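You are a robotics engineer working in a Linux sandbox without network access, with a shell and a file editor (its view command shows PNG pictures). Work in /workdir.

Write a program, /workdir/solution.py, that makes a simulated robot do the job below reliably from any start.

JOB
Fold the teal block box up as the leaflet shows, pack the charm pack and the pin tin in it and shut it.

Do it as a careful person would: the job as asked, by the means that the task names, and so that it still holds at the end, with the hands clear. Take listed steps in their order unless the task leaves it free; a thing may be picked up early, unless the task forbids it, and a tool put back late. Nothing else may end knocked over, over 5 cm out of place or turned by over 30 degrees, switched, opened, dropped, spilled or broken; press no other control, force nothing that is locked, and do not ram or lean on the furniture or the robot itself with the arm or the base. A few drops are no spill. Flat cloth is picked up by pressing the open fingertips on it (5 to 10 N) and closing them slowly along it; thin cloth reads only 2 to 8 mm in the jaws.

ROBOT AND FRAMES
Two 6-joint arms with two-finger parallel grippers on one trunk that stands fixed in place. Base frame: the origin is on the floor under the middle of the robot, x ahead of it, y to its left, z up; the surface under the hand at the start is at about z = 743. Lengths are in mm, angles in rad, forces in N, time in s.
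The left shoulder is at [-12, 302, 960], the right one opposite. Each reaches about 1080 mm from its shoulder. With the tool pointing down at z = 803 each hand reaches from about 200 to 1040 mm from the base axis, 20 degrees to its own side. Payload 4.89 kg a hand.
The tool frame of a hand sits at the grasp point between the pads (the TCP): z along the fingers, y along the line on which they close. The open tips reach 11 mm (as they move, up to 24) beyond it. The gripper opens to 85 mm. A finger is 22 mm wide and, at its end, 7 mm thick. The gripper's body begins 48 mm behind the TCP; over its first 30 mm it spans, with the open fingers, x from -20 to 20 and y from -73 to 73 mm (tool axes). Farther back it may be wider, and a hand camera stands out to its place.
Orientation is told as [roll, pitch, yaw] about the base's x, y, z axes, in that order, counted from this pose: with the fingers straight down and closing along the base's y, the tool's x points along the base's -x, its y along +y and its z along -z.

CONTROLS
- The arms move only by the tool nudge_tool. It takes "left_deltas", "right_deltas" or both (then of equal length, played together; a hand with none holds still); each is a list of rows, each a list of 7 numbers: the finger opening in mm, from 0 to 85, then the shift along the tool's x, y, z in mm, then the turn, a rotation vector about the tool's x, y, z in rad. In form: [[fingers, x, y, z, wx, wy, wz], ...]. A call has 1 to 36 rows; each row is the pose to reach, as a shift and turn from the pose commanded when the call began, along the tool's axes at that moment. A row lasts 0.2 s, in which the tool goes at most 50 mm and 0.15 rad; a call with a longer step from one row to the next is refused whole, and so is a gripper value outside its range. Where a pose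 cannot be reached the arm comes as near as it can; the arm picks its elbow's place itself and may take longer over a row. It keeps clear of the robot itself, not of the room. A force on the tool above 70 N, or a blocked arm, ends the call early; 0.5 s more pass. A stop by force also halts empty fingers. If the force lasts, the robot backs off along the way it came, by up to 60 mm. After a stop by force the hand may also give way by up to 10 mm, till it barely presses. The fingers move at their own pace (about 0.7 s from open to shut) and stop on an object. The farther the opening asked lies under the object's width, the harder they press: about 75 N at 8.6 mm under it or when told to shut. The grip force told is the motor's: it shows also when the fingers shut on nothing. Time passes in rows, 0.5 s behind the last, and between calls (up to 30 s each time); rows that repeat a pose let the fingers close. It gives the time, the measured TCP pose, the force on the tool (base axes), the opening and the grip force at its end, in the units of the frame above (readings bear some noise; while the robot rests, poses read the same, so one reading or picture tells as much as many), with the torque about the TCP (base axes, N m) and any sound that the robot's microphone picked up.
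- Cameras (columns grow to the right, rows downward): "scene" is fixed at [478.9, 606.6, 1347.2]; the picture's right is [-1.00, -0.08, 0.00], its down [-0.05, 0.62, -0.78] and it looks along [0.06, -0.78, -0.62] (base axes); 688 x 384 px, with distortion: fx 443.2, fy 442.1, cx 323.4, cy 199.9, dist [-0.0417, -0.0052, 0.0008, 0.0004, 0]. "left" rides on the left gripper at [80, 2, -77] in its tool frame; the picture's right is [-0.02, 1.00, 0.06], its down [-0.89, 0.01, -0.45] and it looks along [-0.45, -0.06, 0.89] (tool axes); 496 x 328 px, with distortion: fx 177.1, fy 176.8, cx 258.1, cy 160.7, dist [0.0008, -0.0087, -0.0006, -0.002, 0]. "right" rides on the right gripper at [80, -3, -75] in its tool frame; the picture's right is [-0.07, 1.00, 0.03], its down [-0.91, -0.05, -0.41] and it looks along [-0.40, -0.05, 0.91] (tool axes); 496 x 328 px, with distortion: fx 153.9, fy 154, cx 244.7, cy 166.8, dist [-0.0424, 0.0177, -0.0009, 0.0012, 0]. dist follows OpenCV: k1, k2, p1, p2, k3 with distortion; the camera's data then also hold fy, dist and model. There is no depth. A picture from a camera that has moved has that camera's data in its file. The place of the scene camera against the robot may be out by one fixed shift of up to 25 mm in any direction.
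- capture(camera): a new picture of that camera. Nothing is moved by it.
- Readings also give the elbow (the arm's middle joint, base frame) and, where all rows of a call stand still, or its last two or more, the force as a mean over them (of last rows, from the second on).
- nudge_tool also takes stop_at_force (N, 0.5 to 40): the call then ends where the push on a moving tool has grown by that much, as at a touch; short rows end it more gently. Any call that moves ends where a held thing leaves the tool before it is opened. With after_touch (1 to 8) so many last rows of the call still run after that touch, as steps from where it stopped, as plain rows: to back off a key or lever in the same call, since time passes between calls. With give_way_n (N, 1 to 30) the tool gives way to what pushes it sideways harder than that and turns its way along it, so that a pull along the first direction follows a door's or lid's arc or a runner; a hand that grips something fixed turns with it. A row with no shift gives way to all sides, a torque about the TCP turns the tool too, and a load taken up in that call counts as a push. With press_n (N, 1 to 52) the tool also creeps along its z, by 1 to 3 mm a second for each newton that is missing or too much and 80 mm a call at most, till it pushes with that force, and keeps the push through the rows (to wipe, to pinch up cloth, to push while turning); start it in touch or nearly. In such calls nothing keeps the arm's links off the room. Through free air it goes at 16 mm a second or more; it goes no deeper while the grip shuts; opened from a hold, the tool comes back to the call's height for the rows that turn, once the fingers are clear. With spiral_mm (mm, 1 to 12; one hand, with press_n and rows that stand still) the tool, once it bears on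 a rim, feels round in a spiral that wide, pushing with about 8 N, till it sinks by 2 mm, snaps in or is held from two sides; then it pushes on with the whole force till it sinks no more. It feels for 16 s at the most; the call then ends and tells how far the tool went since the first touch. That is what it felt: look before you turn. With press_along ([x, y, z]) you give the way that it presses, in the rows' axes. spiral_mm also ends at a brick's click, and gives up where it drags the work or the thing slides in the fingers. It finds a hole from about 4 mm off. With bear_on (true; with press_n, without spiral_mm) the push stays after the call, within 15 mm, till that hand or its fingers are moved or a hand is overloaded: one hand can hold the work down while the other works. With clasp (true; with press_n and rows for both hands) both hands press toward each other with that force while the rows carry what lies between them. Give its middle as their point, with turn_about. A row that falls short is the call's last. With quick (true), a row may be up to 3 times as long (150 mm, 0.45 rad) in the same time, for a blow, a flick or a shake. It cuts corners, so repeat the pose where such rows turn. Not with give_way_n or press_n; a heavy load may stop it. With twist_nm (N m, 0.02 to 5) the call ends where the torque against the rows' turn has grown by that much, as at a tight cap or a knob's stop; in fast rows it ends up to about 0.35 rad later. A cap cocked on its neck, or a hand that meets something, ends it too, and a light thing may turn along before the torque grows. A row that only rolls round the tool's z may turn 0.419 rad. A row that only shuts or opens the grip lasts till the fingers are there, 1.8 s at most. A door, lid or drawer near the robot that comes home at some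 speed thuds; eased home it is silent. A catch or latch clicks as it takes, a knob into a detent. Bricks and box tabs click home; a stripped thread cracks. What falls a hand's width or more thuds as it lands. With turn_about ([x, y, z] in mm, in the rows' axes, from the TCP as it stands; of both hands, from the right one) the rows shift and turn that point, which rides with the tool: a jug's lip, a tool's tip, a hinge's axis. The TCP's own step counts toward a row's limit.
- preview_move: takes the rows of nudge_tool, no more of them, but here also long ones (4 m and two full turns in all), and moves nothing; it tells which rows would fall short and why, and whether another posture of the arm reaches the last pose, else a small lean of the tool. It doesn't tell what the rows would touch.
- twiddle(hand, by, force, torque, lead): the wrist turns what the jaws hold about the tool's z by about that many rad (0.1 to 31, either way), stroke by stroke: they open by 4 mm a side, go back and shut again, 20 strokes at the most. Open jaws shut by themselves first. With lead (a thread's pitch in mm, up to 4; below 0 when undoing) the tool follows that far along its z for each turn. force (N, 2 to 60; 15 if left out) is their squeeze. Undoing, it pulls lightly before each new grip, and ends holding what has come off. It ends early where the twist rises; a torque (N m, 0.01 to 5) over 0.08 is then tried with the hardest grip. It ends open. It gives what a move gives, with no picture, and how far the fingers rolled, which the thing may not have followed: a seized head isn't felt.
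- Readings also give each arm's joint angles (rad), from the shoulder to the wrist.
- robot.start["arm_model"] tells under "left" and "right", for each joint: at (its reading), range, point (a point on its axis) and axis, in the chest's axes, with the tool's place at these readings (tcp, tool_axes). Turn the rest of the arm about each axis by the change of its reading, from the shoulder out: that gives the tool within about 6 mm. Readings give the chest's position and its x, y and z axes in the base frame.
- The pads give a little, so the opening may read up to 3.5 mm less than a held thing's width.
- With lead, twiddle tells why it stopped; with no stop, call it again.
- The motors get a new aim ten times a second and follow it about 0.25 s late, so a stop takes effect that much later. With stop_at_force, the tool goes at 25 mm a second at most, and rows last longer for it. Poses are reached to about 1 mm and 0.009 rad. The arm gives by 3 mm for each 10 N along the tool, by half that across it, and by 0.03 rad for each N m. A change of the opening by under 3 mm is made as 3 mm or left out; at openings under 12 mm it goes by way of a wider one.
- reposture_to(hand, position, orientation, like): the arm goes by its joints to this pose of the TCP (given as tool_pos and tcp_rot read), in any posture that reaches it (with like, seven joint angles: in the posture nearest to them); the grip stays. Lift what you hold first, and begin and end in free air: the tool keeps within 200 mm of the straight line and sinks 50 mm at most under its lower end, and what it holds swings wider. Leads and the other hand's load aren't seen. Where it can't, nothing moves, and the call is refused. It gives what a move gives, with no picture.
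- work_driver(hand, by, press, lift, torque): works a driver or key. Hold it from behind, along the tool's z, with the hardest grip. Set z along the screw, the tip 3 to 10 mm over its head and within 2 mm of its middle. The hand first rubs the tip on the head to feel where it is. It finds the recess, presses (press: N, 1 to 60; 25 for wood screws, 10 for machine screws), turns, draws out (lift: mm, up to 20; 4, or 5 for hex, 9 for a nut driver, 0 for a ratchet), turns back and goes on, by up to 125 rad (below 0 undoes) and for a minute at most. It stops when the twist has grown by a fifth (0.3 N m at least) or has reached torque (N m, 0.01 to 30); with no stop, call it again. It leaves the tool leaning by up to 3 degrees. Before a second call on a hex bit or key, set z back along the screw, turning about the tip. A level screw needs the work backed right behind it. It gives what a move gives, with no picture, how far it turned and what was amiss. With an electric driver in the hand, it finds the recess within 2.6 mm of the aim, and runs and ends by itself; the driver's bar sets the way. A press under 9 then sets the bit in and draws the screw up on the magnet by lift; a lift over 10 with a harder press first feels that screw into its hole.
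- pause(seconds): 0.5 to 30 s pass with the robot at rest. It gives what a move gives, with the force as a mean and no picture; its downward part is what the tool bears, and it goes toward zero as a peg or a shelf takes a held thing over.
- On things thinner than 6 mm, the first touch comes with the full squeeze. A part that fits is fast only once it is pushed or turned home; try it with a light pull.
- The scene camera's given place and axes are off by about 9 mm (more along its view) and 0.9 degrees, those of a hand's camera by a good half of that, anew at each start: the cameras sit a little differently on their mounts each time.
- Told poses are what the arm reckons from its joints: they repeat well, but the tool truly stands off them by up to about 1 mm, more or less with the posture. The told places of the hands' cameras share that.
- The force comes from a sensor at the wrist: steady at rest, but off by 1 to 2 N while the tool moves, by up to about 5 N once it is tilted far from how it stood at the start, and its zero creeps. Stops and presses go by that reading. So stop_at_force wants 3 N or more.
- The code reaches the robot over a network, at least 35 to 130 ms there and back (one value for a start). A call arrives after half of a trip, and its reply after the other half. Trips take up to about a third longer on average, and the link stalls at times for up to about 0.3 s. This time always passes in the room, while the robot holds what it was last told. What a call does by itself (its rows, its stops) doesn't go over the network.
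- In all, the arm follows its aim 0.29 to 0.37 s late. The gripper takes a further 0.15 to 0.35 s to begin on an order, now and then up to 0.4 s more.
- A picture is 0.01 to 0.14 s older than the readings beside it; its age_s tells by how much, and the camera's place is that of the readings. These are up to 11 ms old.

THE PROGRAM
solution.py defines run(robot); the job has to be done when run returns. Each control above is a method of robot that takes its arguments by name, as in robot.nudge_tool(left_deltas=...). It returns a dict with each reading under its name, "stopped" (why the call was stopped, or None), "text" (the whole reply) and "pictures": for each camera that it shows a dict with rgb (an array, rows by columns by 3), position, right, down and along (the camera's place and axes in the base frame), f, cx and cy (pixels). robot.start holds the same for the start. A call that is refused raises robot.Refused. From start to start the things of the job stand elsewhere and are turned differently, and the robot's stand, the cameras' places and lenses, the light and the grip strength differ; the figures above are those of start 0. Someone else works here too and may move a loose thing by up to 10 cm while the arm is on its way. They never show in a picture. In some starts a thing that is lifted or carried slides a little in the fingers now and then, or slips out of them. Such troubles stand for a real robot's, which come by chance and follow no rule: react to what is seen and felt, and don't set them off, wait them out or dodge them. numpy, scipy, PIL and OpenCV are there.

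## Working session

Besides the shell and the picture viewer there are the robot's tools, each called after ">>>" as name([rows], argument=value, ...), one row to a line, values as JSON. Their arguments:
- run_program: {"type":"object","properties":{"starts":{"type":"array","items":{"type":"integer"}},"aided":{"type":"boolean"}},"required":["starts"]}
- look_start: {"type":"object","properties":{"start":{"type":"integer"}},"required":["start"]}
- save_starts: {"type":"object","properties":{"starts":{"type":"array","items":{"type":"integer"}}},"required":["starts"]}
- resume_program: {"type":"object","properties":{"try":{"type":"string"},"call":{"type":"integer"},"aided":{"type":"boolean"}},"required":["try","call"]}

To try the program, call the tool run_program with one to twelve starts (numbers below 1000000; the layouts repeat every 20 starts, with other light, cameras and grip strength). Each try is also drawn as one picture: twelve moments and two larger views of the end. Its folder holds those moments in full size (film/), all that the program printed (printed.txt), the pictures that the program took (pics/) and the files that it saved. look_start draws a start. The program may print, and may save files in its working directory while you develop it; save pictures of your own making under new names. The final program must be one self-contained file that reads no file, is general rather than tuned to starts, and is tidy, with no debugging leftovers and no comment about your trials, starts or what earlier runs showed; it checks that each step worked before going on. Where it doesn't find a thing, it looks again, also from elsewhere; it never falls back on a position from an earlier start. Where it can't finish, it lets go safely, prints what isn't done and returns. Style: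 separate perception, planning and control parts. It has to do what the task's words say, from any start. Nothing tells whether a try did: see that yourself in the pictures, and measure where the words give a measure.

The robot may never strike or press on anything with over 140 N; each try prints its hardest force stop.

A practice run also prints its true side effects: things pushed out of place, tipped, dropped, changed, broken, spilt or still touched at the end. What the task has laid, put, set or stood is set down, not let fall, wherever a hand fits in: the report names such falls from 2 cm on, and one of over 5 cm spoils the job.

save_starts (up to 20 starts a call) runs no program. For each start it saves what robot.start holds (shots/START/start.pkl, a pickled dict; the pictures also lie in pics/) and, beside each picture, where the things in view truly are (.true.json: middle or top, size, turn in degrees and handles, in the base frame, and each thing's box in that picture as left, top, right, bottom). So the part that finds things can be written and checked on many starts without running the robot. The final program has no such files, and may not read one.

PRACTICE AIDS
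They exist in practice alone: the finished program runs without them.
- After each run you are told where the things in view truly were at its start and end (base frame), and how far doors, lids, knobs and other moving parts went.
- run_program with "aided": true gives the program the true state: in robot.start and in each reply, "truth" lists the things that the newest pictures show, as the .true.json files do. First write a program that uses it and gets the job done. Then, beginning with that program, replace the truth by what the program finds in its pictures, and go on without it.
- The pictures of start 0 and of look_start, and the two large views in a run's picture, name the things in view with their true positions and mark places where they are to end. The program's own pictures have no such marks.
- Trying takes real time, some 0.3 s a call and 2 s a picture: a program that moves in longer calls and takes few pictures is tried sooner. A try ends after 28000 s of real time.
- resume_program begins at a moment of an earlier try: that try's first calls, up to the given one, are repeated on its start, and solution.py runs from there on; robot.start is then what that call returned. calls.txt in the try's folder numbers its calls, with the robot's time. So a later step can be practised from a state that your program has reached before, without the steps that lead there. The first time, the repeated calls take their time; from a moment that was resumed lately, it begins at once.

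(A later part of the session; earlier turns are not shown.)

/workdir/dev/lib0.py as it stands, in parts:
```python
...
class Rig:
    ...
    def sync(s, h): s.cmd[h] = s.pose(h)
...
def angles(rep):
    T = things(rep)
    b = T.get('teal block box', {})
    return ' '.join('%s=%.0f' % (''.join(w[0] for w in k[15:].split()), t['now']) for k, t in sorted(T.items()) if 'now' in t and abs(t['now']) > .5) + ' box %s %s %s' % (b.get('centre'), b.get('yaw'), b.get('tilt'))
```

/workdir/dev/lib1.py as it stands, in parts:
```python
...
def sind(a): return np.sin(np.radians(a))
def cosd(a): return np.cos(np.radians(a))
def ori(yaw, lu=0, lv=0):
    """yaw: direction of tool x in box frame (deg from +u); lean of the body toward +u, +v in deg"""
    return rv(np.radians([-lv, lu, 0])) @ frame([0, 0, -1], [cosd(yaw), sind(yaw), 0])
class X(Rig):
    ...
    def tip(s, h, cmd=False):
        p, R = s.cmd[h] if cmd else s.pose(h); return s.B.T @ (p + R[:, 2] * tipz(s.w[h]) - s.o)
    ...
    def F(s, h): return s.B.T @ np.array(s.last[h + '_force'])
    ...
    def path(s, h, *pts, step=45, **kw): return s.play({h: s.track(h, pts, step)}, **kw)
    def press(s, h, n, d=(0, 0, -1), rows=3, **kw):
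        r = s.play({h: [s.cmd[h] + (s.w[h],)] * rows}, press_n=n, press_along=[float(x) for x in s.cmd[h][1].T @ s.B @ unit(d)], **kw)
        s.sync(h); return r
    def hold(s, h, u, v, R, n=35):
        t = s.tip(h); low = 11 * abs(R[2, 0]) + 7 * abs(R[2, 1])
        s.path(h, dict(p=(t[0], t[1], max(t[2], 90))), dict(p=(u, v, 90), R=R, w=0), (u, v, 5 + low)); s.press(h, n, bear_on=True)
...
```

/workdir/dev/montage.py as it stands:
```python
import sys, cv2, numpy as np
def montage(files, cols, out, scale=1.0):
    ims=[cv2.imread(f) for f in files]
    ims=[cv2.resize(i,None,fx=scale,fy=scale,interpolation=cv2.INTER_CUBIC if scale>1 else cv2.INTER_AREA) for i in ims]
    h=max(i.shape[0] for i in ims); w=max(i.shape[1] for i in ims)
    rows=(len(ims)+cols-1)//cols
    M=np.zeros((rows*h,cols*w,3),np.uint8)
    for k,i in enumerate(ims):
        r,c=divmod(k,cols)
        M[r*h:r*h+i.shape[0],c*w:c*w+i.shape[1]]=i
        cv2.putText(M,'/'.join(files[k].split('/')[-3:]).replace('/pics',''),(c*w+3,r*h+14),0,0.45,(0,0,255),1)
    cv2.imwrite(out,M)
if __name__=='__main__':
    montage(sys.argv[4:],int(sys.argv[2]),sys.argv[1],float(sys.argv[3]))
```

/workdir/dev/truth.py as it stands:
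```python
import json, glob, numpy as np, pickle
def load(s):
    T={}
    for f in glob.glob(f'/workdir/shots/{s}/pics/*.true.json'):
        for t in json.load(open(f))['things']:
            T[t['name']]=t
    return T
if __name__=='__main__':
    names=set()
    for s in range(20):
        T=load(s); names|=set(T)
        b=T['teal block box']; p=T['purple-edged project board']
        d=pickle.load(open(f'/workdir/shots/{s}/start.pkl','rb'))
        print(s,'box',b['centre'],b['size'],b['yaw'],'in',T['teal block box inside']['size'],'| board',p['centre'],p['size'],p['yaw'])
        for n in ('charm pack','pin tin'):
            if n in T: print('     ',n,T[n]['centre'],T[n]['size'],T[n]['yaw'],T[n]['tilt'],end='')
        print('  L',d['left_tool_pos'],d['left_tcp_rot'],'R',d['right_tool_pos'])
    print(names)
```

```bash
cd /workdir && head -5 runs/016_start2/printed.txt; ls runs/016_start2/pics | grep png; python3 dev/montage.py dev/m1.png 2 1 $(ls runs/016_start2/pics/*.png | tail -6)
```

```text
on [ 0.7 83.4 56.3] [ 1.3 -0.1  4.8] 85.6 fw=48 iw=18 lbe=88 lfe=87 ls=80 rbe=92 rfe=87 rs=76 wt=13 box [628.0, 39.0, 746.0] 6.0 0 
closed [ 3.4 82.7 19.4] [ 2.7  2.7 20.7] 50.5 fw=47 iw=18 lbe=88 lfe=88 ls=91 rbe=92 rfe=88 rs=92 wt=13 box [628.0, 38.0, 746.0] 5.0 0 
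held [ 3.7 82.7 19.3] [ 1.6  0.9 29.1] 49.9 fw=47 iw=18 lbe=88 lfe=88 ls=92 rbe=92 rfe=88 rs=92 wt=13 box [628.0, 38.0, 746.0] 5.0 0 
100 [  0.6 -98.4  92.1] [-1.1 -0.7  0.3] 42.5 fw=74 iw=23 lbe=88 lfe=89 ls=92 rbe=92 rfe=89 rs=92 wt=18 box [628.0, 38.0, 746.0] 5.0 0 
top 45 [  0.5 -82.2  87.4] [ 0.2 -0.4  2.2] 42.5 fw=80 iw=29 lbe=88 lfe=89 ls=92 rbe=92 rfe=89 rs=92 wt=23 box [628.0, 38.0, 746.0] 6.0 0 
090_left.png
095_left.png
096_scene.png
104_right.png
111_right.png
112_scene.png
```

View /workdir/dev/m1.png

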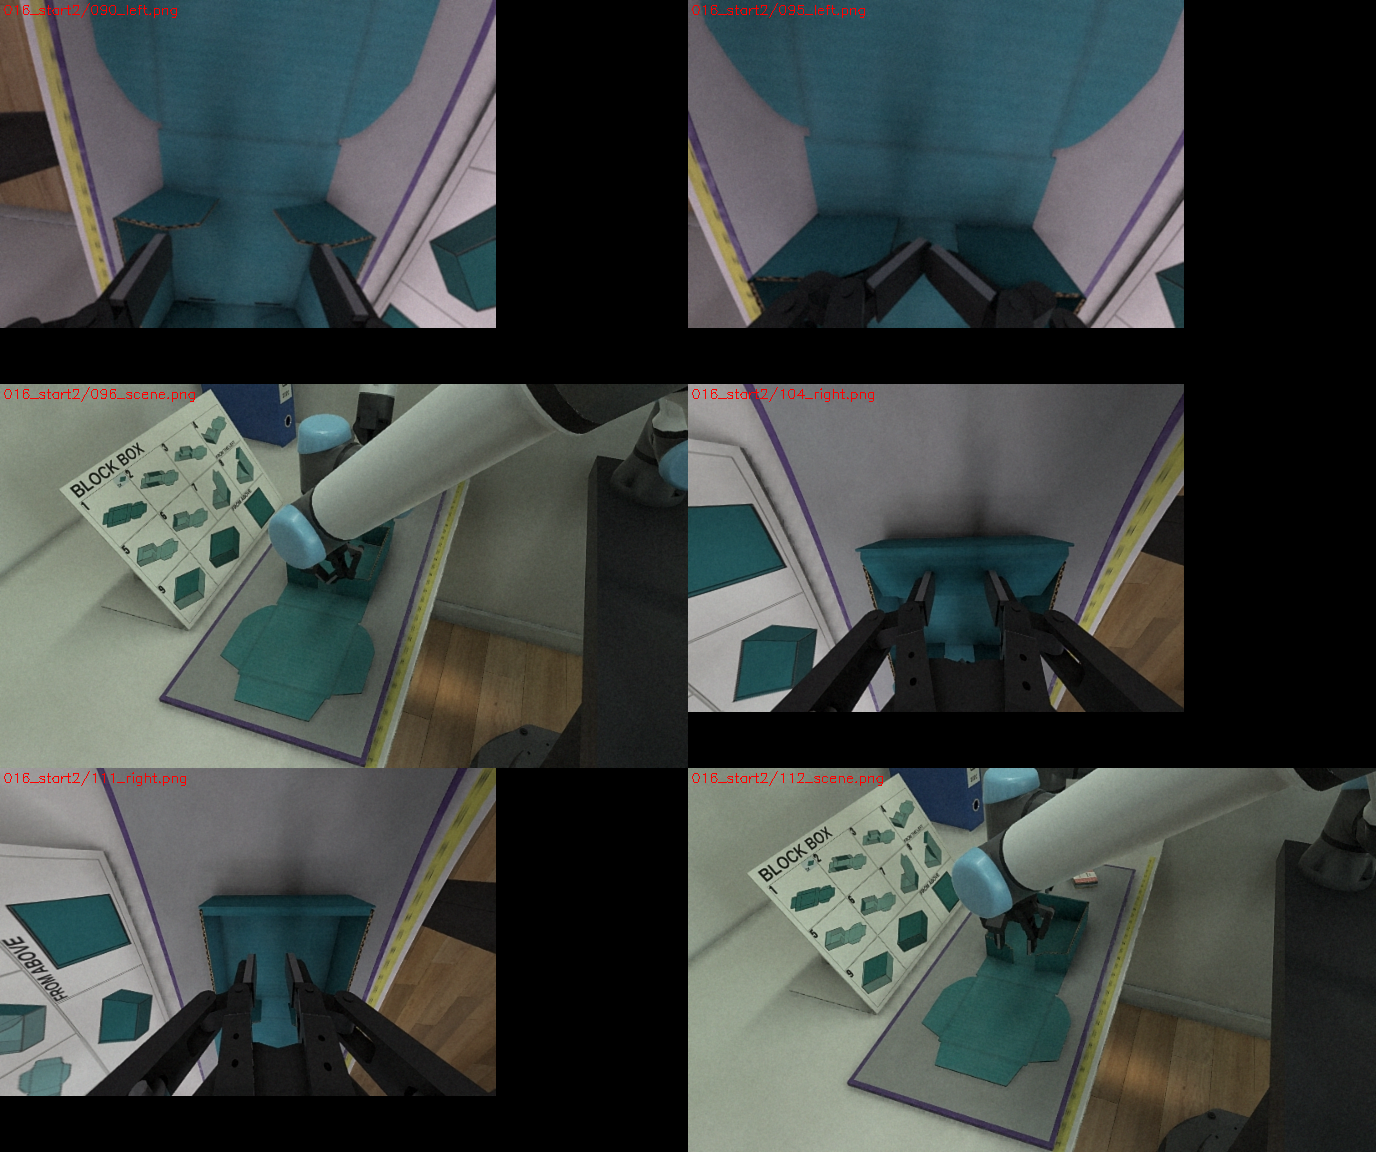

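```bash
cd /workdir && tail -3 runs/016_start2/calls.txt
cat > dev/e14.py <<'EOF'
def run(robot):
    g = X(robot); h = 'right'
    keys = set(robot.start)
    def rep(tag, h): print(tag, g.tip(h), g.F(h), g.last[h + '_width'], angles(g.last), {k: g.last[k] for k in g.last if k not in keys and 'force' not in k and 'press' not in k}, [l for l in g.last['text'].split('\n') if 'click' in l or 'sound' in l] or '')
    g.path('left', (0, 120, 110), (0, 220, 110))
    g.path(h, dict(p=(0, -83, 90), w=0), (0, -83, 90), (0, -83, 62)); rep('above', h)
    for z in (54, 50, 46, 42):
        g.path(h, (0, -83, z), step=3); rep('z', h)
    g.path(h, (0, -83, 90)); rep('free', h)
    robot.capture(camera='right'); robot.capture(camera='left');  g.last = robot.pause(seconds=.5); rep('free', h)
EOF
cat dev/lib0.py dev/lib1.py dev/e14.py > solution.py
```

```text
84 172.7 s capture
85 172.7 s capture
86 173.8 s pause
```

>>> resume_program(try="016_start2", call=86, aided=true)

```text
start 2: the program ran to its end; ended at 185 s after 10 calls; force stops 0; side effects: none; picture: runs/017_start2/film.png
truly, at the start (base frame, mm): teal block box middle [627.0, 39.0, 746.0], turned 6.0 degrees; charm pack middle [602.0, -243.0, 754.0], turned -57.0 degrees; teal block box inside top [627.0, 41.0, 748.0], turned 6.0 degrees; pin tin middle [761.0, -264.0, 756.0], turned 27.0 degrees; teal block box left back ear middle [507.0, 139.0, 746.0], turned to 0.0 degrees (shut 90.0, open 0.0); teal block box back wall middle [614.0, 152.0, 746.0], turned to -0.0 degrees (shut 90.0, open 0.0); teal block box left side middle [520.0, 27.0, 746.0], turned to -0.0 degrees (shut 90.0, open 0.0); teal block box left lid wing middle [505.0, 252.0, 746.0], turned to 0.0 degrees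 (shut 90.0, open 0.0); teal block box lid middle [602.0, 259.0, 746.0], turned to 0.0 degrees (shut 90.0, open 0.0); purple-edged project board middle [629.0, 41.0, 740.0], turned -85.0 degrees; teal block box right back ear middle [722.0, 163.0, 746.0], turned to 0.0 degrees (shut 90.0, open 0.0); teal block box right lid wing middle [699.0, 274.0, 746.0], turned to 0.0 degrees (shut 90.0, open 0.0); teal block box right side middle [735.0, 52.0, 746.0], turned to -0.0 degrees (shut 90.0, open 0.0); teal block box left front ear middle [532.0, -84.0, 746.0], turned to -0.0 degrees (shut 90.0, open 0.0); teal block box lid flap middle [591.0, 362.0, 746.0], turned to 0.0 degrees (shut 90.0, open 0.0); teal block box front wall middle [640.0, -73.0, 746.0], turned to -0.0 degrees (shut 90.0, open 0.0)
truly, at the end (base frame, mm): teal block box middle [621.0, 2.0, 746.0], turned 4.0 degrees; charm pack middle [602.0, -243.0, 754.0], turned -57.0 degrees; teal block box inside top [621.0, 4.0, 748.0], turned 4.0 degrees; teal block box wall top middle [627.0, -81.0, 799.0], turned to 86.4 degrees (shut 90.0, open 0.0); teal block box inner wall middle [627.0, -77.0, 773.0], turned to 92.8 degrees (shut 90.0, open 0.0); teal block box front wall middle [627.0, -84.0, 773.0], turned to 89.5 degrees (shut 90.0, open 0.0); teal block box left front ear middle [575.0, -85.0, 773.0], turned to 89.6 degrees (shut 90.0, open 0.0); teal block box right front ear middle [679.0, -77.0, 773.0], turned to 89.6 degrees (shut 90.0, open 0.0); teal block box lid middle [604.0, 223.0, 746.0], turned to 0.0 degrees (shut 90.0, open 0.0); teal block box left side middle [539.0, -4.0, 773.0], turned to 89.1 degrees (shut 90.0, open 0.0); teal block box right side middle [703.0, 8.0, 773.0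], turned to 89.1 degrees (shut 90.0, open 0.0); teal block box left lid wing middle [507.0, 219.0, 746.0], turned to 0.2 degrees (shut 90.0, open 0.0); teal block box right lid wing middle [701.0, 234.0, 746.0], turned to 0.0 degrees (shut 90.0, open 0.0); teal block box lid flap middle [597.0, 326.0, 746.0], turned to 0.0 degrees (shut 90.0, open 0.0); teal block box back wall middle [612.0, 115.0, 746.0], turned to -0.0 degrees (shut 90.0, open 0.0); purple-edged project board middle [630.0, 41.0, 740.0], turned -85.0 degrees
truly, parts that move: teal block box left back ear turns from 90 (shut) to 0 (open) degrees: 0 at the start, 0 to 88.2 on the way, 76.6 at the end; teal block box back wall turns from 90 (shut) to 0 (open) degrees: -0 at the start, -0 to 0.5 on the way, -0 at the end; teal block box left side turns from 90 (shut) to 0 (open) degrees: -0 at the start, -0 to 91.7 on the way, 89.1 at the end; teal block box left lid wing turns from 90 (shut) to 0 (open) degrees: 0 at the start, 0 to 0.2 on the way, 0.2 at the end; teal block box lid turns from 90 (shut) to 0 (open) degrees: 0 at the start, -0.6 to 0 on the way, 0 at the end; teal block box right back ear turns from 90 (shut) to 0 (open) degrees: 0 at the start, 0 to 91.7 on the way, 80.7 at the end; teal block box right lid wing turns from 90 (shut) to 0 (open) degrees: 0 at the start, 0 to 0 on the way, 0 at the end; teal block box right side turns from 90 (shut) to 0 (open) degrees: -0 at the start, -0 to 92 on the way, 89.1 at the end
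above [  0.1 -83.2  62.3] [-0.1  0.4  0. ] 0.0 fw=90 iw=109 lbe=77 lfe=90 ls=89 rbe=81 rfe=90 rs=90 wt=70 box [621.0, 2.0, 746.0] 4.0 0 {"right joints allow a turn about the tool's z of": [4.363, -1.571]} 
z [  0.1 -83.   57.3] [-1.8 -0.2  7.4] 0.0 fw=90 iw=108 lbe=77 lfe=90 ls=88 rbe=81 rfe=90 rs=88 wt=71 box [621.0, 2.0, 746.0] 4.0 0 {"right joints allow a turn about the tool's z of": [4.363, -1.571]} 
z [  0.1 -82.2  56.2] [-3.6  0.4 13.3] 0.0 fw=90 iw=99 lbe=77 lfe=90 ls=89 rbe=81 rfe=90 rs=89 wt=80 box [621.0, 2.0, 746.0] 4.0 0 {"right joints allow a turn about the tool's z of": [4.363, -1.571], 'heard': 'click, click'} ['heard: click, click']
z [  0.1 -82.2  56. ] [-7.   0.9 21.7] 0.0 fw=90 iw=98 lbe=77 lfe=90 ls=89 rbe=81 rfe=90 rs=89 wt=81 box [621.0, 2.0, 746.0] 4.0 0 {"right joints allow a turn about the tool's z of": [4.363, -1.571]} 
z [  0.3 -82.   55.4] [-8.8  0.9 28.2] 0.0 fw=90 iw=93 lbe=77 lfe=90 ls=89 rbe=81 rfe=90 rs=89 wt=86 box [621.0, 2.0, 746.0] 4.0 0 {"right joints allow a turn about the tool's z of": [4.363, -1.571]} 
free [  0.4 -83.2  90.2] [ 0.2  1.1 -0.6] 0.0 fw=90 iw=93 lbe=77 lfe=90 ls=89 rbe=81 rfe=90 rs=89 wt=86 box [621.0, 2.0, 746.0] 4.0 0 {"right joints allow a turn about the tool's z of": [4.363, -1.571]} 
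free [  0.4 -83.2  90.1] [-0.   1.  -0.9] 0.0 fw=90 iw=93 lfe=90 ls=89 rfe=90 rs=89 wt=86 box [621.0, 2.0, 746.0] 4.0 0 {}
```

```bash
cd /workdir && tail -2 runs/017_start2/calls.txt
cat dev/e5.py | head -40; python3 - <<'EOF'
import sys; sys.path.insert(0,'/workdir/dev')
from truth import load
T=load(2)
for n in ('teal block box left lid wing','teal block box lid flap','teal block box lid','teal block box inside','teal block box left back ear','teal block box left side','teal block box back wall'):
    print(T[n])
EOF
```

```text
95 183.6 s capture
96 184.6 s pause
def run(robot):
    g = Rig(robot)
    o, B = true_box(robot.start)
    W = lambda u, v, z: o + B @ np.array([u, v, z], float)
    def rep(tag, h='left'):
        p, R = g.pose(h); print(tag, B.T @ (p + R[:, 2] * 24 - o), 'F', B.T @ np.array(g.last[h + '_force']), things(g.last).get('teal block box left lid wing', {}).get('now'))
    RL = B @ frame([0, 0, -1], [0, 1, 0])
    T = lambda u, v, z: W(u, v, z + 24)
    V = 240
    robot.capture(camera='left')
    z0 = (B.T @ (g.pose('left')[0] - o))[2] - 24
    g.go('left', T(-134, V, z0 + .5))
    push = dict(press_n=16, press_along=list(RL.T @ B @ [1., 0, 0]))
    g.play({'left': [g.cmd['left'] + (0,)] * 5}, **push); rep('edge')
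    p = g.cmd['left'][0]
    r = robot.pause(seconds=.5); g.last = r; rep('pause')
    for a in np.radians([2, 4, 7, 10, 14, 18, 23, 28]):
        g.play({'left': [(p + B @ [44 * (1 - np.cos(a)), 0, 44 * np.sin(a)], RL, 0)] * 2}); rep('lift')
    g.sync('left')
    g.go('left', T(-134, V, 20)); rep('back')
    g.go('left', T(-130, V, z0 + 1)); rep('down')
    g.play({'left': [g.cmd['left'] + (0,)] * 5}, **push); rep('edge')
    g.sync('left')
    def P(a, r=38):
        a = np.radians(a); return T(-77 - 7 - r * np.cos(a) - 1.5 * np.sin(a), V, z0 + 1.5 + r * np.sin(a) - 1.5 * np.cos(a))
    def arc(a0, a1):
        n = int(abs(a1 - a0) / 8) + 1
        g.play({'left': [(P(a), RL, 0) for a in np.linspace(a0, a1, n + 1)[1:]] + [(P(a1), RL, 0)] * 2}); rep('a %d' % a1)
    g.go('left', P(90, 25), step=4); rep('90')
    seq = [90, 120, 150, 60, 165, 60, 172, 180, 60]
    for a0, a1 in zip(seq, seq[1:]): arc(a0, a1)
{'name': 'teal block box left lid wing', 'centre': [505.0, 252.0, 746.0], 'handles': [[487.0, 262.0, 746.0]], 'moves': 'turns', 'axis': [-0.11, 0.99, 0.0], 'pivot': [526.0, 251.0, 746.0], 'now': 0.0, 'shut_open': [90.0, 0.0], 'box': [266, 122, 339, 147]}
{'name': 'teal block box lid flap', 'centre': [591.0, 362.0, 746.0], 'handles': [[589.0, 377.0, 746.0]], 'moves': 'turns', 'axis': [0.99, 0.11, 0.0], 'pivot': [593.0, 340.0, 746.0], 'now': 0.0, 'shut_open': [90.0, 0.0], 'box': [331, 147, 362, 207]}
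{'name': 'teal block box lid', 'centre': [602.0, 259.0, 746.0], 'moves': 'turns', 'axis': [0.99, 0.11, 0.0], 'pivot': [611.0, 178.0, 746.0], 'now': 0.0, 'shut_open': [90.0, 0.0], 'box': [262, 144, 342, 211]}
{'name': 'teal block box inside', 'top': [627.0, 41.0, 748.0], 'size': [136.0, 136.0], 'yaw': 6.0}
{'name': 'teal block box left back ear', 'centre': [507.0, 139.0, 746.0], 'handles': [[515.0, 163.0, 746.0]], 'moves': 'turns', 'axis': [0.99, 0.11, 0.0], 'pivot': [510.0, 110.0, 746.0], 'now': 0.0, 'shut_open': [90.0, 0.0], 'box': [234, 119, 264, 144]}
{'name': 'teal block box left side', 'centre': [520.0, 27.0, 746.0], 'moves': 'turns', 'axis': [-0.11, 0.99, 0.0], 'pivot': [546.0, 30.0, 746.0], 'now': -0.0, 'shut_open': [90.0, 0.0], 'box': [149, 119, 236, 149]}
{'name': 'teal block box back wall', 'centre': [614.0, 152.0, 746.0], 'moves': 'turns', 'axis': [0.99, 0.11, 0.0], 'pivot': [617.0, 126.0, 746.0], 'now': -0.0, 'shut_open': [90.0, 0.0], 'box': [237, 145, 263, 213]}
```

```bash
cd /workdir && cat >> dev/lib1.py <<'EOF'
    def leave(s, h, z=90):
        t = s.tip(h); s.path(h, (t[0], t[1], z + 10)); s.sync(h)
    def fold(s, h, H, n, L, R, amax, off=6):
        H = np.r_[H, 0.]; n = np.r_[n, 0.]; Z = np.array([0, 0, 1.])
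        Q = lambda d, z: H + n * (d + off) + Z * z
        t = s.tip(h)
        s.path(h, (t[0], t[1], max(90, t[2])), dict(p=Q(L + 6, 90), R=R, w=0), Q(L + 6, 4))
        s.path(h, Q(L + 6, -3), step=1, stop_at_force=3)
        z0 = max(s.tip(h)[2], -1.5); r = L - 5
        for k in range(4):
            s.path(h, Q(r, z0 - .7), step=4)
            f = s.F(h) @ n
            if f > 10: break
            r -= min(4, (13 - f) * .5)
        s.rep('push %d' % k, h)
        s.path(h, *[Q(r * cosd(a), z0 - .7 + r * sind(a)) for a in (10, 25, 45)]); s.rep('lift', h)
        def P(a, r=L - 9): return Q(r * cosd(a) + 1.5 * sind(a), z0 + 1.5 + r * sind(a) - 1.5 * cosd(a))
        s.path(h, Q(L + 10, 35), Q(L + 6, 3), Q(L + 6, 3), dict(p=Q(L - 2, 4), step=12), dict(p=Q(L - 9, 14), step=12), dict(p=Q(L - 24, 26), step=12), dict(p=P(90), step=12),
               *[P(a) for a in np.linspace(100, amax, 9)], P(amax)); s.rep('max', h)
        s.path(h, *[P(a, L - 13) for a in np.linspace(amax - 15, 90, 5)], Q(30, 35), Q(30, 90)); s.rep('rest', h)
EOF
cat > dev/e15.py <<'EOF'
def run(robot):
    g = X(robot)
    g.path('left', (0, 300, 110))
    g.hold('right', 0, 165, ori(-90, 0, -20), 30)
    g.fold('left', (-77, 250), (-1, 0), 43, ori(90), 185)
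    g.fold('left', (77, 250), (1, 0), 43, ori(90), 185)
    g.fold('left', (0, 302.7), (0, 1), 44, ori(180), 185)
    robot.capture(camera='left'); robot.capture(camera='scene'); g.last = robot.pause(seconds=.5); g.rep('end', 'left')
EOF
cat dev/lib0.py dev/lib1.py dev/e15.py > solution.py
```

```text
(no output)
```

>>> resume_program(try="017_start2", call=96, aided=true)

```text
start 2: the program ran to its end; ended at 237 s after 25 calls; force stops 0; side effects: kit lid is still touched; picture: runs/018_start2/film.png
truly, at the start (base frame, mm): teal block box middle [627.0, 39.0, 746.0], turned 6.0 degrees; charm pack middle [602.0, -243.0, 754.0], turned -57.0 degrees; teal block box inside top [627.0, 41.0, 748.0], turned 6.0 degrees; pin tin middle [761.0, -264.0, 756.0], turned 27.0 degrees; teal block box left back ear middle [507.0, 139.0, 746.0], turned to 0.0 degrees (shut 90.0, open 0.0); teal block box back wall middle [614.0, 152.0, 746.0], turned to -0.0 degrees (shut 90.0, open 0.0); teal block box left side middle [520.0, 27.0, 746.0], turned to -0.0 degrees (shut 90.0, open 0.0); teal block box left lid wing middle [505.0, 252.0, 746.0], turned to 0.0 degrees (shut 90.0, open 0.0); teal block box lid middle [602.0, 259.0, 746.0], turned to 0.0 degrees (shut 90.0, open 0.0); purple-edged project board middle [629.0, 41.0, 740.0], turned -85.0 degrees; teal block box right back ear middle [722.0, 163.0, 746.0], turned to 0.0 degrees (shut 90.0, open 0.0); teal block box right lid wing middle [699.0, 274.0, 746.0], turned to 0.0 degrees (shut 90.0, open 0.0); teal block box right side middle [735.0, 52.0, 746.0], turned to -0.0 degrees (shut 90.0, open 0.0); teal block box left front ear middle [532.0, -84.0, 746.0], turned to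 -0.0 degrees (shut 90.0, open 0.0); teal block box lid flap middle [591.0, 362.0, 746.0], turned to 0.0 degrees (shut 90.0, open 0.0); teal block box front wall middle [640.0, -73.0, 746.0], turned to -0.0 degrees (shut 90.0, open 0.0)
truly, at the end (base frame, mm): teal block box middle [624.0, 3.0, 746.0], turned 4.0 degrees; teal block box back wall middle [615.0, 116.0, 746.0], turned to -0.1 degrees (shut 90.0, open 0.0); teal block box lid middle [607.0, 223.0, 746.0], turned to 0.1 degrees (shut 90.0, open 0.0); teal block box left back ear middle [564.0, 88.0, 773.0], turned to 76.6 degrees (shut 90.0, open 0.0); teal block box right back ear middle [670.0, 95.0, 773.0], turned to 80.7 degrees (shut 90.0, open 0.0); teal block box lid flap middle [601.0, 304.0, 768.0], turned to 92.3 degrees (shut 90.0, open 0.0); teal block box left lid wing middle [531.0, 221.0, 767.0], turned to 91.9 degrees (shut 90.0, open 0.0); teal block box right lid wing middle [683.0, 233.0, 767.0], turned to 92.1 degrees (shut 90.0, open 0.0); purple-edged project board middle [631.0, 41.0, 740.0], turned -85.0 degrees; teal block box left side middle [542.0, -3.0, 773.0], turned to 89.1 degrees (shut 90.0, open 0.0); teal block box right side middle [705.0, 9.0, 773.0], turned to 89.0 degrees (shut 90.0, open 0.0); block box leaflet middle [921.0, 97.0, 868.0], turned -86.0 degrees; orange thread reel middle [616.0, 745.0, 754.0], turned -87.0 degrees
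truly, parts that move: teal block box left back ear turns from 90 (shut) to 0 (open) degrees: 0 at the start, 0 to 76.6 on the way, 76.6 at the end; teal block box back wall turns from 90 (shut) to 0 (open) degrees: -0 at the start, -0.1 to -0 on the way, -0.1 at the end; teal block box left side turns from 90 (shut) to 0 (open) degrees: -0 at the start, -0 to 89.1 on the way, 89.1 at the end; teal block box left lid wing turns from 90 (shut) to 0 (open) degrees: 0 at the start, 0 to 172 on the way, 91.9 at the end; teal block box lid turns from 90 (shut) to 0 (open) degrees: 0 at the start, 0 to 0.1 on the way, 0.1 at the end; teal block box right back ear turns from 90 (shut) to 0 (open) degrees: 0 at the start, 0 to 80.7 on the way, 80.7 at the end; teal block box right lid wing turns from 90 (shut) to 0 (open) degrees: 0 at the start, 0 to 172 on the way, 92.1 at the end; teal block box right side turns from 90 (shut) to 0 (open) degrees: -0 at the start, -0 to 89.5 on the way, 89 at the end
STOP stopped in row 7 (left hand): the force on the tool changed by as much as w
push 1 [-124.9  250.2   -0.2] F [-14.3   2.1   5.4] fw=90 iw=93 lbe=77 ls=89 rbe=81 rs=89 wt=86 box [621.0, 3.0, 746.0] 4.0 0 
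lift [-115.   250.6   25.3] F [-16.3   4.1   5.3] fw=90 iw=93 lbe=77 llw=36 ls=89 rbe=81 rs=89 wt=86 box [622.0, 3.0, 746.0] 4.0 0 
max [-48.5 249.1   5.9] F [-2.6  0.9 15.4] fw=90 iw=93 lbe=77 llw=172 ls=89 rbe=81 rs=89 wt=86 box [622.0, 3.0, 746.0] 4.0 0 
rest [-113.4  249.5   89.5] F [ 0.2  0.2 -0.7] fw=90 iw=93 lbe=77 llw=92 ls=89 rbe=81 rs=89 wt=86 box [622.0, 3.0, 746.0] 4.0 0 
STOP stopped in row 7 (left hand): the force on the tool changed by as much as w
push 0 [128.8 250.3   2.4] F [22.9 -0.1  0.9] fw=90 iw=93 lbe=77 llw=92 ls=89 rbe=81 rlw=4 rs=89 wt=86 box [623.0, 3.0, 746.0] 4.0 0 
lift [115.1 250.8  31.6] F [14.6  2.1  7.6] fw=90 iw=93 lbe=77 llw=92 ls=89 rbe=81 rlw=46 rs=89 wt=86 box [623.0, 3.0, 746.0] 4.0 0 
max [ 48.9 250.5   6.7] F [-1.4  1.6 15.4] fw=90 iw=93 lbe=77 llw=92 ls=89 rbe=81 rlw=172 rs=89 wt=86 box [623.0, 3.0, 746.0] 4.0 0 
rest [112.8 250.1  90.9] F [ 0.1 -0.3 -0.2] fw=90 iw=93 lbe=77 llw=92 ls=89 rbe=81 rlw=92 rs=89 wt=86 box [623.0, 3.0, 746.0] 4.0 0 
STOP stopped in row 7 (left hand): the force on the tool changed by as much as w
push 0 [  0.2 352.9  -0. ] F [-2.2 15.2  1.5] fw=90 iw=93 lbe=77 llw=92 ls=89 rbe=81 rlw=92 rs=89 wt=86 box [623.0, 3.0, 746.0] 4.0 0 
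lift [  0.2 340.9  29.4] F [-1.  13.8  7.4] fw=90 iw=93 lbe=77 llw=92 ls=89 lf=42 rbe=81 rlw=92 rs=89 wt=86 box [623.0, 3.0, 746.0] 4.0 0 
max [  0.4 273.7   6.3] F [-3.2  2.  19. ] fw=90 iw=93 lbe=77 llw=92 ls=89 lf=172 rbe=81 rlw=92 rs=89 wt=86 box [624.0, 3.0, 746.0] 4.0 0 
rest [  0.4 338.1  89.7] F [ 0.8 -0.2 -0.1] fw=90 iw=93 lbe=77 llw=92 ls=89 lf=92 rbe=81 rlw=92 rs=89 wt=86 box [624.0, 3.0, 746.0] 4.0 0 
end [ -0.1 337.9  90. ] F [ 0.9  0.1 -0.1] fw=90 iw=93 lbe=77 llw=92 ls=89 lf=92 rbe=81 rlw=92 rs=89 wt=86 box [624.0, 3.0, 746.0] 4.0 0
```

```bash
cd /workdir && tail -1 runs/018_start2/calls.txt
cat > dev/e16.py <<'EOF'
def run(robot):
    g = X(robot)
    def rep(tag, h): print(tag, g.tip(h), g.F(h), ' '.join(a for a in angles(g.last).split(' ') if a[:2] not in ('fw', 'iw', 'wt', 'ls', 'rs') and 'fe' not in a), g.last.get('heard', ''))
    g.leave('right')
    RF = ori(-90, 0, -25)
    def CF(v, z): return np.array([0, v, z]) - RF[:, 0] * 11
    g.path('right', dict(p=CF(-84, 95), R=RF), CF(-84, 60)); g.press('right', 20, bear_on=True); rep('hold', 'right')
    h = 'left'; R = ori(90, 0, 25)
    def C(v, z): return np.array([0, v, z]) + R[:, 0] * 11
    def A(a, r): return C(86.5 + r * cosd(a), 1.5 + r * sind(a))
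    g.path(h, dict(p=C(315, 80), R=R), C(312, 30), C(292, 34), A(20, 208), A(30, 208), A(40, 206), step=15); rep('lift', h)
    robot.capture(camera='scene')
    g.path(h, C(300, 130), C(325, 60), C(320, 14)); rep('rest', h)
    g.path(h, C(295, 14), A(15, 195), A(30, 192), A(45, 190), A(60, 185), A(75, 175), step=20); rep('75', h)
    g.path(h, C(110, 130), C(95, 100), C(82, 84), step=10); rep('low', h)
    robot.capture(camera='scene'); robot.capture(camera='right')
    def T(a, s=30): return C(86.5 - s * sind(a) + 1.5 * cosd(a), 54.5 + s * cosd(a) + 1.5 * sind(a))
    for a in (30, 45, 60, 75, 85):
        g.path(h, T(a), step=4); rep('a%d' % a, h)
    robot.capture(camera='right'); robot.capture(camera='scene')
    g.path('right', CF(-100, 66)); g.sync('right'); rep('off', 'right')
    def CI(v, z): return np.array([0, v, z]) + RF[:, 0] * 11
    g.path('right', CI(-82, 70), CI(-70, 70), step=3); rep('tuck', 'right')
    g.path(h, T(95), step=2); rep('a95', h)
    robot.capture(camera='right')
    g.path('right', CI(-90, 72), CI(-90, 120), CF(-65, 110)); rep('over', 'right')
    for z in (65, 56, 50):
        g.path('right', CF(-65, z), step=8); rep('press', 'right')
    g.path(h, C(80, 110)); rep('Boff', h)
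    g.path('right', CF(-65, 120), CF(-120, 150)); rep('Foff', 'right')
    robot.capture(camera='right'); g.last = robot.pause(seconds=5); rep('later', 'right')
EOF
cat dev/lib0.py dev/lib1.py dev/e16.py > solution.py
```

```text
121 237.1 s pause
```

>>> resume_program(try="018_start2", call=121, aided=true)

```text
start 2: the program ran to its end; ended at 282 s after 29 calls; force stops 0; side effects: none; picture: runs/019_start2/film.png
truly, at the start (base frame, mm): teal block box middle [627.0, 39.0, 746.0], turned 6.0 degrees; charm pack middle [602.0, -243.0, 754.0], turned -57.0 degrees; teal block box inside top [627.0, 41.0, 748.0], turned 6.0 degrees; pin tin middle [761.0, -264.0, 756.0], turned 27.0 degrees; teal block box left back ear middle [507.0, 139.0, 746.0], turned to 0.0 degrees (shut 90.0, open 0.0); teal block box back wall middle [614.0, 152.0, 746.0], turned to -0.0 degrees (shut 90.0, open 0.0); teal block box left side middle [520.0, 27.0, 746.0], turned to -0.0 degrees (shut 90.0, open 0.0); teal block box left lid wing middle [505.0, 252.0, 746.0], turned to 0.0 degrees (shut 90.0, open 0.0); teal block box lid middle [602.0, 259.0, 746.0], turned to 0.0 degrees (shut 90.0, open 0.0); purple-edged project board middle [629.0, 41.0, 740.0], turned -85.0 degrees; teal block box right back ear middle [722.0, 163.0, 746.0], turned to 0.0 degrees (shut 90.0, open 0.0); teal block box right lid wing middle [699.0, 274.0, 746.0], turned to 0.0 degrees (shut 90.0, open 0.0); teal block box right side middle [735.0, 52.0, 746.0], turned to -0.0 degrees (shut 90.0, open 0.0); teal block box left front ear middle [532.0, -84.0, 746.0], turned to -0.0 degrees (shut 90.0, open 0.0); teal block box lid flap middle [591.0, 362.0, 746.0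], turned to 0.0 degrees (shut 90.0, open 0.0); teal block box front wall middle [640.0, -73.0, 746.0], turned to -0.0 degrees (shut 90.0, open 0.0)
truly, at the end (base frame, mm): teal block box middle [624.0, 3.0, 746.0], turned 4.0 degrees; charm pack middle [603.0, -243.0, 754.0], turned -57.0 degrees; teal block box inside top [624.0, 5.0, 748.0], turned 4.0 degrees; teal block box left back ear middle [564.0, 89.0, 773.0], turned to 76.6 degrees (shut 90.0, open 0.0); teal block box right back ear middle [670.0, 95.0, 773.0], turned to 80.7 degrees (shut 90.0, open 0.0); teal block box back wall middle [616.0, 116.0, 746.0], turned to 0.0 degrees (shut 90.0, open 0.0); teal block box wall top middle [631.0, -80.0, 799.0], turned to 86.5 degrees (shut 90.0, open 0.0); purple-edged project board middle [631.0, 41.0, 740.0], turned -85.0 degrees; teal block box front wall middle [631.0, -84.0, 773.0], turned to 89.5 degrees (shut 90.0, open 0.0); teal block box inner wall middle [630.0, -77.0, 773.0], turned to 92.8 degrees (shut 90.0, open 0.0); teal block box left front ear middle [578.0, -84.0, 773.0], turned to 89.6 degrees (shut 90.0, open 0.0); teal block box right front ear middle [683.0, -76.0, 773.0], turned to 89.6 degrees (shut 90.0, open 0.0); teal block box left side middle [543.0, -3.0, 773.0], turned to 89.1 degrees (shut 90.0, open 0.0); teal block box right side middle [706.0, 9.0, 773.0], turned to 89.0 degrees (shut 90.0, open 0.0); teal block box lid middle [607.0, 224.0, 746.0], turned to -0.0 degrees (shut 90.0, open 0.0); teal block box left lid wing middle [531.0, 221.0, 767.0], turned to 91.9 degrees (shut 90.0, open 0.0)
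truly, parts that move: teal block box left back ear turns from 90 (shut) to 0 (open) degrees: 0 at the start, 0 to 76.6 on the way, 76.6 at the end; teal block box back wall turns from 90 (shut) to 0 (open) degrees: -0 at the start, -0.1 to -0 on the way, 0 at the end; teal block box left side turns from 90 (shut) to 0 (open) degrees: -0 at the start, -0 to 89.1 on the way, 89.1 at the end; teal block box left lid wing turns from 90 (shut) to 0 (open) degrees: 0 at the start, 0 to 172 on the way, 91.9 at the end; teal block box lid turns from 90 (shut) to 0 (open) degrees: 0 at the start, 0 to 0.1 on the way, -0 at the end; teal block box right back ear turns from 90 (shut) to 0 (open) degrees: 0 at the start, 0 to 80.7 on the way, 80.7 at the end; teal block box right lid wing turns from 90 (shut) to 0 (open) degrees: 0 at the start, 0 to 172 on the way, 92.1 at the end; teal block box right side turns from 90 (shut) to 0 (open) degrees: -0 at the start, -0 to 89.1 on the way, 89 at the end
hold [ -0.5 -74.2  59.9] [-5.4  0.  22.7] llw=92 lf=92 rbe=81 rlw=92 box [624.0, 3.0, 746.0] 4.0 0 
lift [  0.1 254.5 128.9] [ 2.   0.3 -0.1] llw=92 lf=92 rbe=81 rlw=92 box [624.0, 3.0, 746.0] 4.0 0 
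rest [  0.5 329.9   9.2] [1.5 0.4 0.8] llw=92 lf=92 rbe=81 rlw=92 box [624.0, 3.0, 746.0] 4.0 0 
75 [  0.5 141.9 165.4] [ 1.5 -0.2  0.8] lbe=77 llw=92 rbe=81 rlw=92 box [624.0, 3.0, 746.0] 4.0 0 
low [ 1.  92.4 79.1] [ 1.7 -0.4  0.6] lbe=77 rbe=81 rlw=92 box [624.0, 3.0, 746.0] 4.0 0 
a30 [ 0.7 83.  76.2] [1.  0.6 0.5] lbe=77 llw=92 rbe=81 rlw=92 box [624.0, 3.0, 746.0] 4.0 0 
a45 [ 0.7 76.8 72.1] [1.4 0.6 0.4] lbe=77 llw=92 rbe=81 rlw=92 box [624.0, 3.0, 746.0] 4.0 0 
a60 [ 0.4 71.8 65.9] [2.4 0.  0.8] lbe=77 llw=92 rbe=81 rlw=92 box [624.0, 3.0, 746.0] 4.0 0 
a75 [ 1.  67.9 59. ] [1.8 0.2 0.8] lbe=77 llw=92 rbe=81 rlw=92 box [624.0, 3.0, 746.0] 4.0 0 
a85 [ 0.6 66.9 53.9] [1.8 0.5 0.7] lbe=77 llw=92 rbe=81 rlw=92 box [624.0, 3.0, 746.0] 4.0 0 
off [  0.4 -90.1  61.7] [ 0.4  0.8 -0.8] lbe=77 llw=92 rbe=81 rlw=92 box [624.0, 3.0, 746.0] 4.0 0 
tuck [  0.3 -80.   65.5] [ 0.4  0.2 -1.5] lbe=77 llw=92 rbe=81 rlw=92 box [624.0, 3.0, 746.0] 4.0 0 
a95 [ 0.1 66.7 48.8] [ 2.2 -0.3  0.8] lbe=77 llw=92 rbe=81 rlw=92 box [624.0, 3.0, 746.0] 4.0 0 
over [ -0.3 -55.5 114.7] [ 0.5  0.1 -1.2] lbe=77 llw=92 rbe=81 rlw=92 box [624.0, 3.0, 746.0] 4.0 0 
press [ -0.3 -55.1  69.7] [ 0.4  0.1 -0.7] lbe=77 llw=92 rbe=81 rlw=92 box [624.0, 3.0, 746.0] 4.0 0 
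press [ -0.1 -55.1  60.9] [ 0.2 -0.3 -0.9] lbe=77 llw=92 rbe=81 rlw=92 box [624.0, 3.0, 746.0] 4.0 0 
press [ -0.3 -55.1  54.8] [ 0.2 -0.2 -0.6] lbe=77 llw=92 rbe=81 rlw=92 box [624.0, 3.0, 746.0] 4.0 0 
Boff [  0.3  89.4 105. ] [1.9 0.3 0.5] lbe=77 llw=92 rbe=81 rlw=92 box [624.0, 3.0, 746.0] 4.0 0 
Foff [   0.2 -110.1  155.2] [ 0.4  0.8 -0.7] lbe=77 llw=92 rbe=81 rlw=92 box [624.0, 3.0, 746.0] 4.0 0 
later [   0.2 -109.8  154.9] [ 0.6  0.9 -0.8] lbe=77 llw=92 rbe=81 box [624.0, 3.0, 746.0] 4.0 0
```

```bash
cd /workdir
cat > dev/e16.py <<'EOF'
def run(robot):
    g = X(robot)
    def rep(tag, h): print(tag, g.tip(h), g.F(h), ' '.join(a for a in angles(g.last).split(' ') if a[:2] not in ('fw', 'iw', 'wt', 'ls', 'rs') and 'fe' not in a), g.last.get('heard', ''))
    g.leave('right')
    RF = ori(-90, 0, -25)
    def CF(v, z): return np.array([0, v, z]) - RF[:, 0] * 11
    g.path('right', dict(p=(0, -89, 95), R=RF), (0, -89, 62)); g.press('right', 20, bear_on=True); rep('hold', 'right')
    h = 'left'
    def G(a): return dict(p=(0, 86.5 + 216 * cosd(a) - 18 * sind(a), 1.5 + 216 * sind(a) + 18 * cosd(a)), R=ori(180, 0, -a))
    g.path(h, dict(p=(0, 302.5, 80), R=ori(180), w=30), (0, 302.5, 19.5), dict(p=(0, 302.5, 19.5), w=0)); rep('pinch %s %s' % (g.last[h + '_width'], g.last[h + '_grip_force']), h)
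    g.path(h, G(10), G(20), G(30), G(38)); rep('lift', h)
    g.path(h, G(28), G(18), dict(G(18), w=30)); t = g.tip(h); g.path(h, t + (0, -12, 40), t + (0, 45, 40)); rep('rest', h)
    R = ori(90, 0, 25)
    def C(v, z): return np.array([0, v, z]) + R[:, 0] * 11
    def A(a, r): return C(86.5 + r * cosd(a), 1.5 + r * sind(a))
    robot.capture(camera='scene')
    g.path(h, dict(p=C(325, 80), R=R, w=0), C(320, 18)); rep('rest', h)
    g.path(h, C(295, 18), A(15, 195), A(30, 192), A(45, 190), A(60, 185), A(75, 175), step=20); rep('75', h)
    g.path(h, C(110, 130), C(95, 100), C(82, 88), step=10); rep('low', h)
    robot.capture(camera='scene'); robot.capture(camera='right')
    def T(a, s=36):
        n = np.array([0, cosd(a), sind(a)]); return np.array([0, 86.5 - s * sind(a), 54.5 + s * cosd(a)]) + n * (1.5 + 11 * abs(n @ R[:, 0]))
    for a in (30, 45, 60, 72, 80):
        g.path(h, T(a), step=4); rep('a%d' % a, h)
    robot.capture(camera='right'); robot.capture(camera='scene')
    g.path('right', (0, -104, 70)); g.sync('right'); rep('off', 'right')
    def CI(v, z): return np.array([0, v, z]) + RF[:, 0] * 11
    g.path('right', CI(-82, 70), CI(-70, 70), step=3); rep('tuck', 'right')
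    g.path(h, T(88), step=2); rep('a88', h)
    robot.capture(camera='right')
    g.path('right', CI(-90, 72), CI(-90, 120), CF(-65, 110)); rep('over', 'right')
    for z in (65, 56, 50):
        g.path('right', CF(-65, z), step=8); rep('press', 'right')
    g.path(h, C(80, 110)); rep('Boff', h)
    g.path('right', CF(-65, 120), CF(-120, 150)); rep('Foff', 'right')
    robot.capture(camera='right'); g.last = robot.pause(seconds=5); rep('later', 'right')
EOF
cat dev/lib0.py dev/lib1.py dev/e16.py > solution.py
```

```text
(no output)
```

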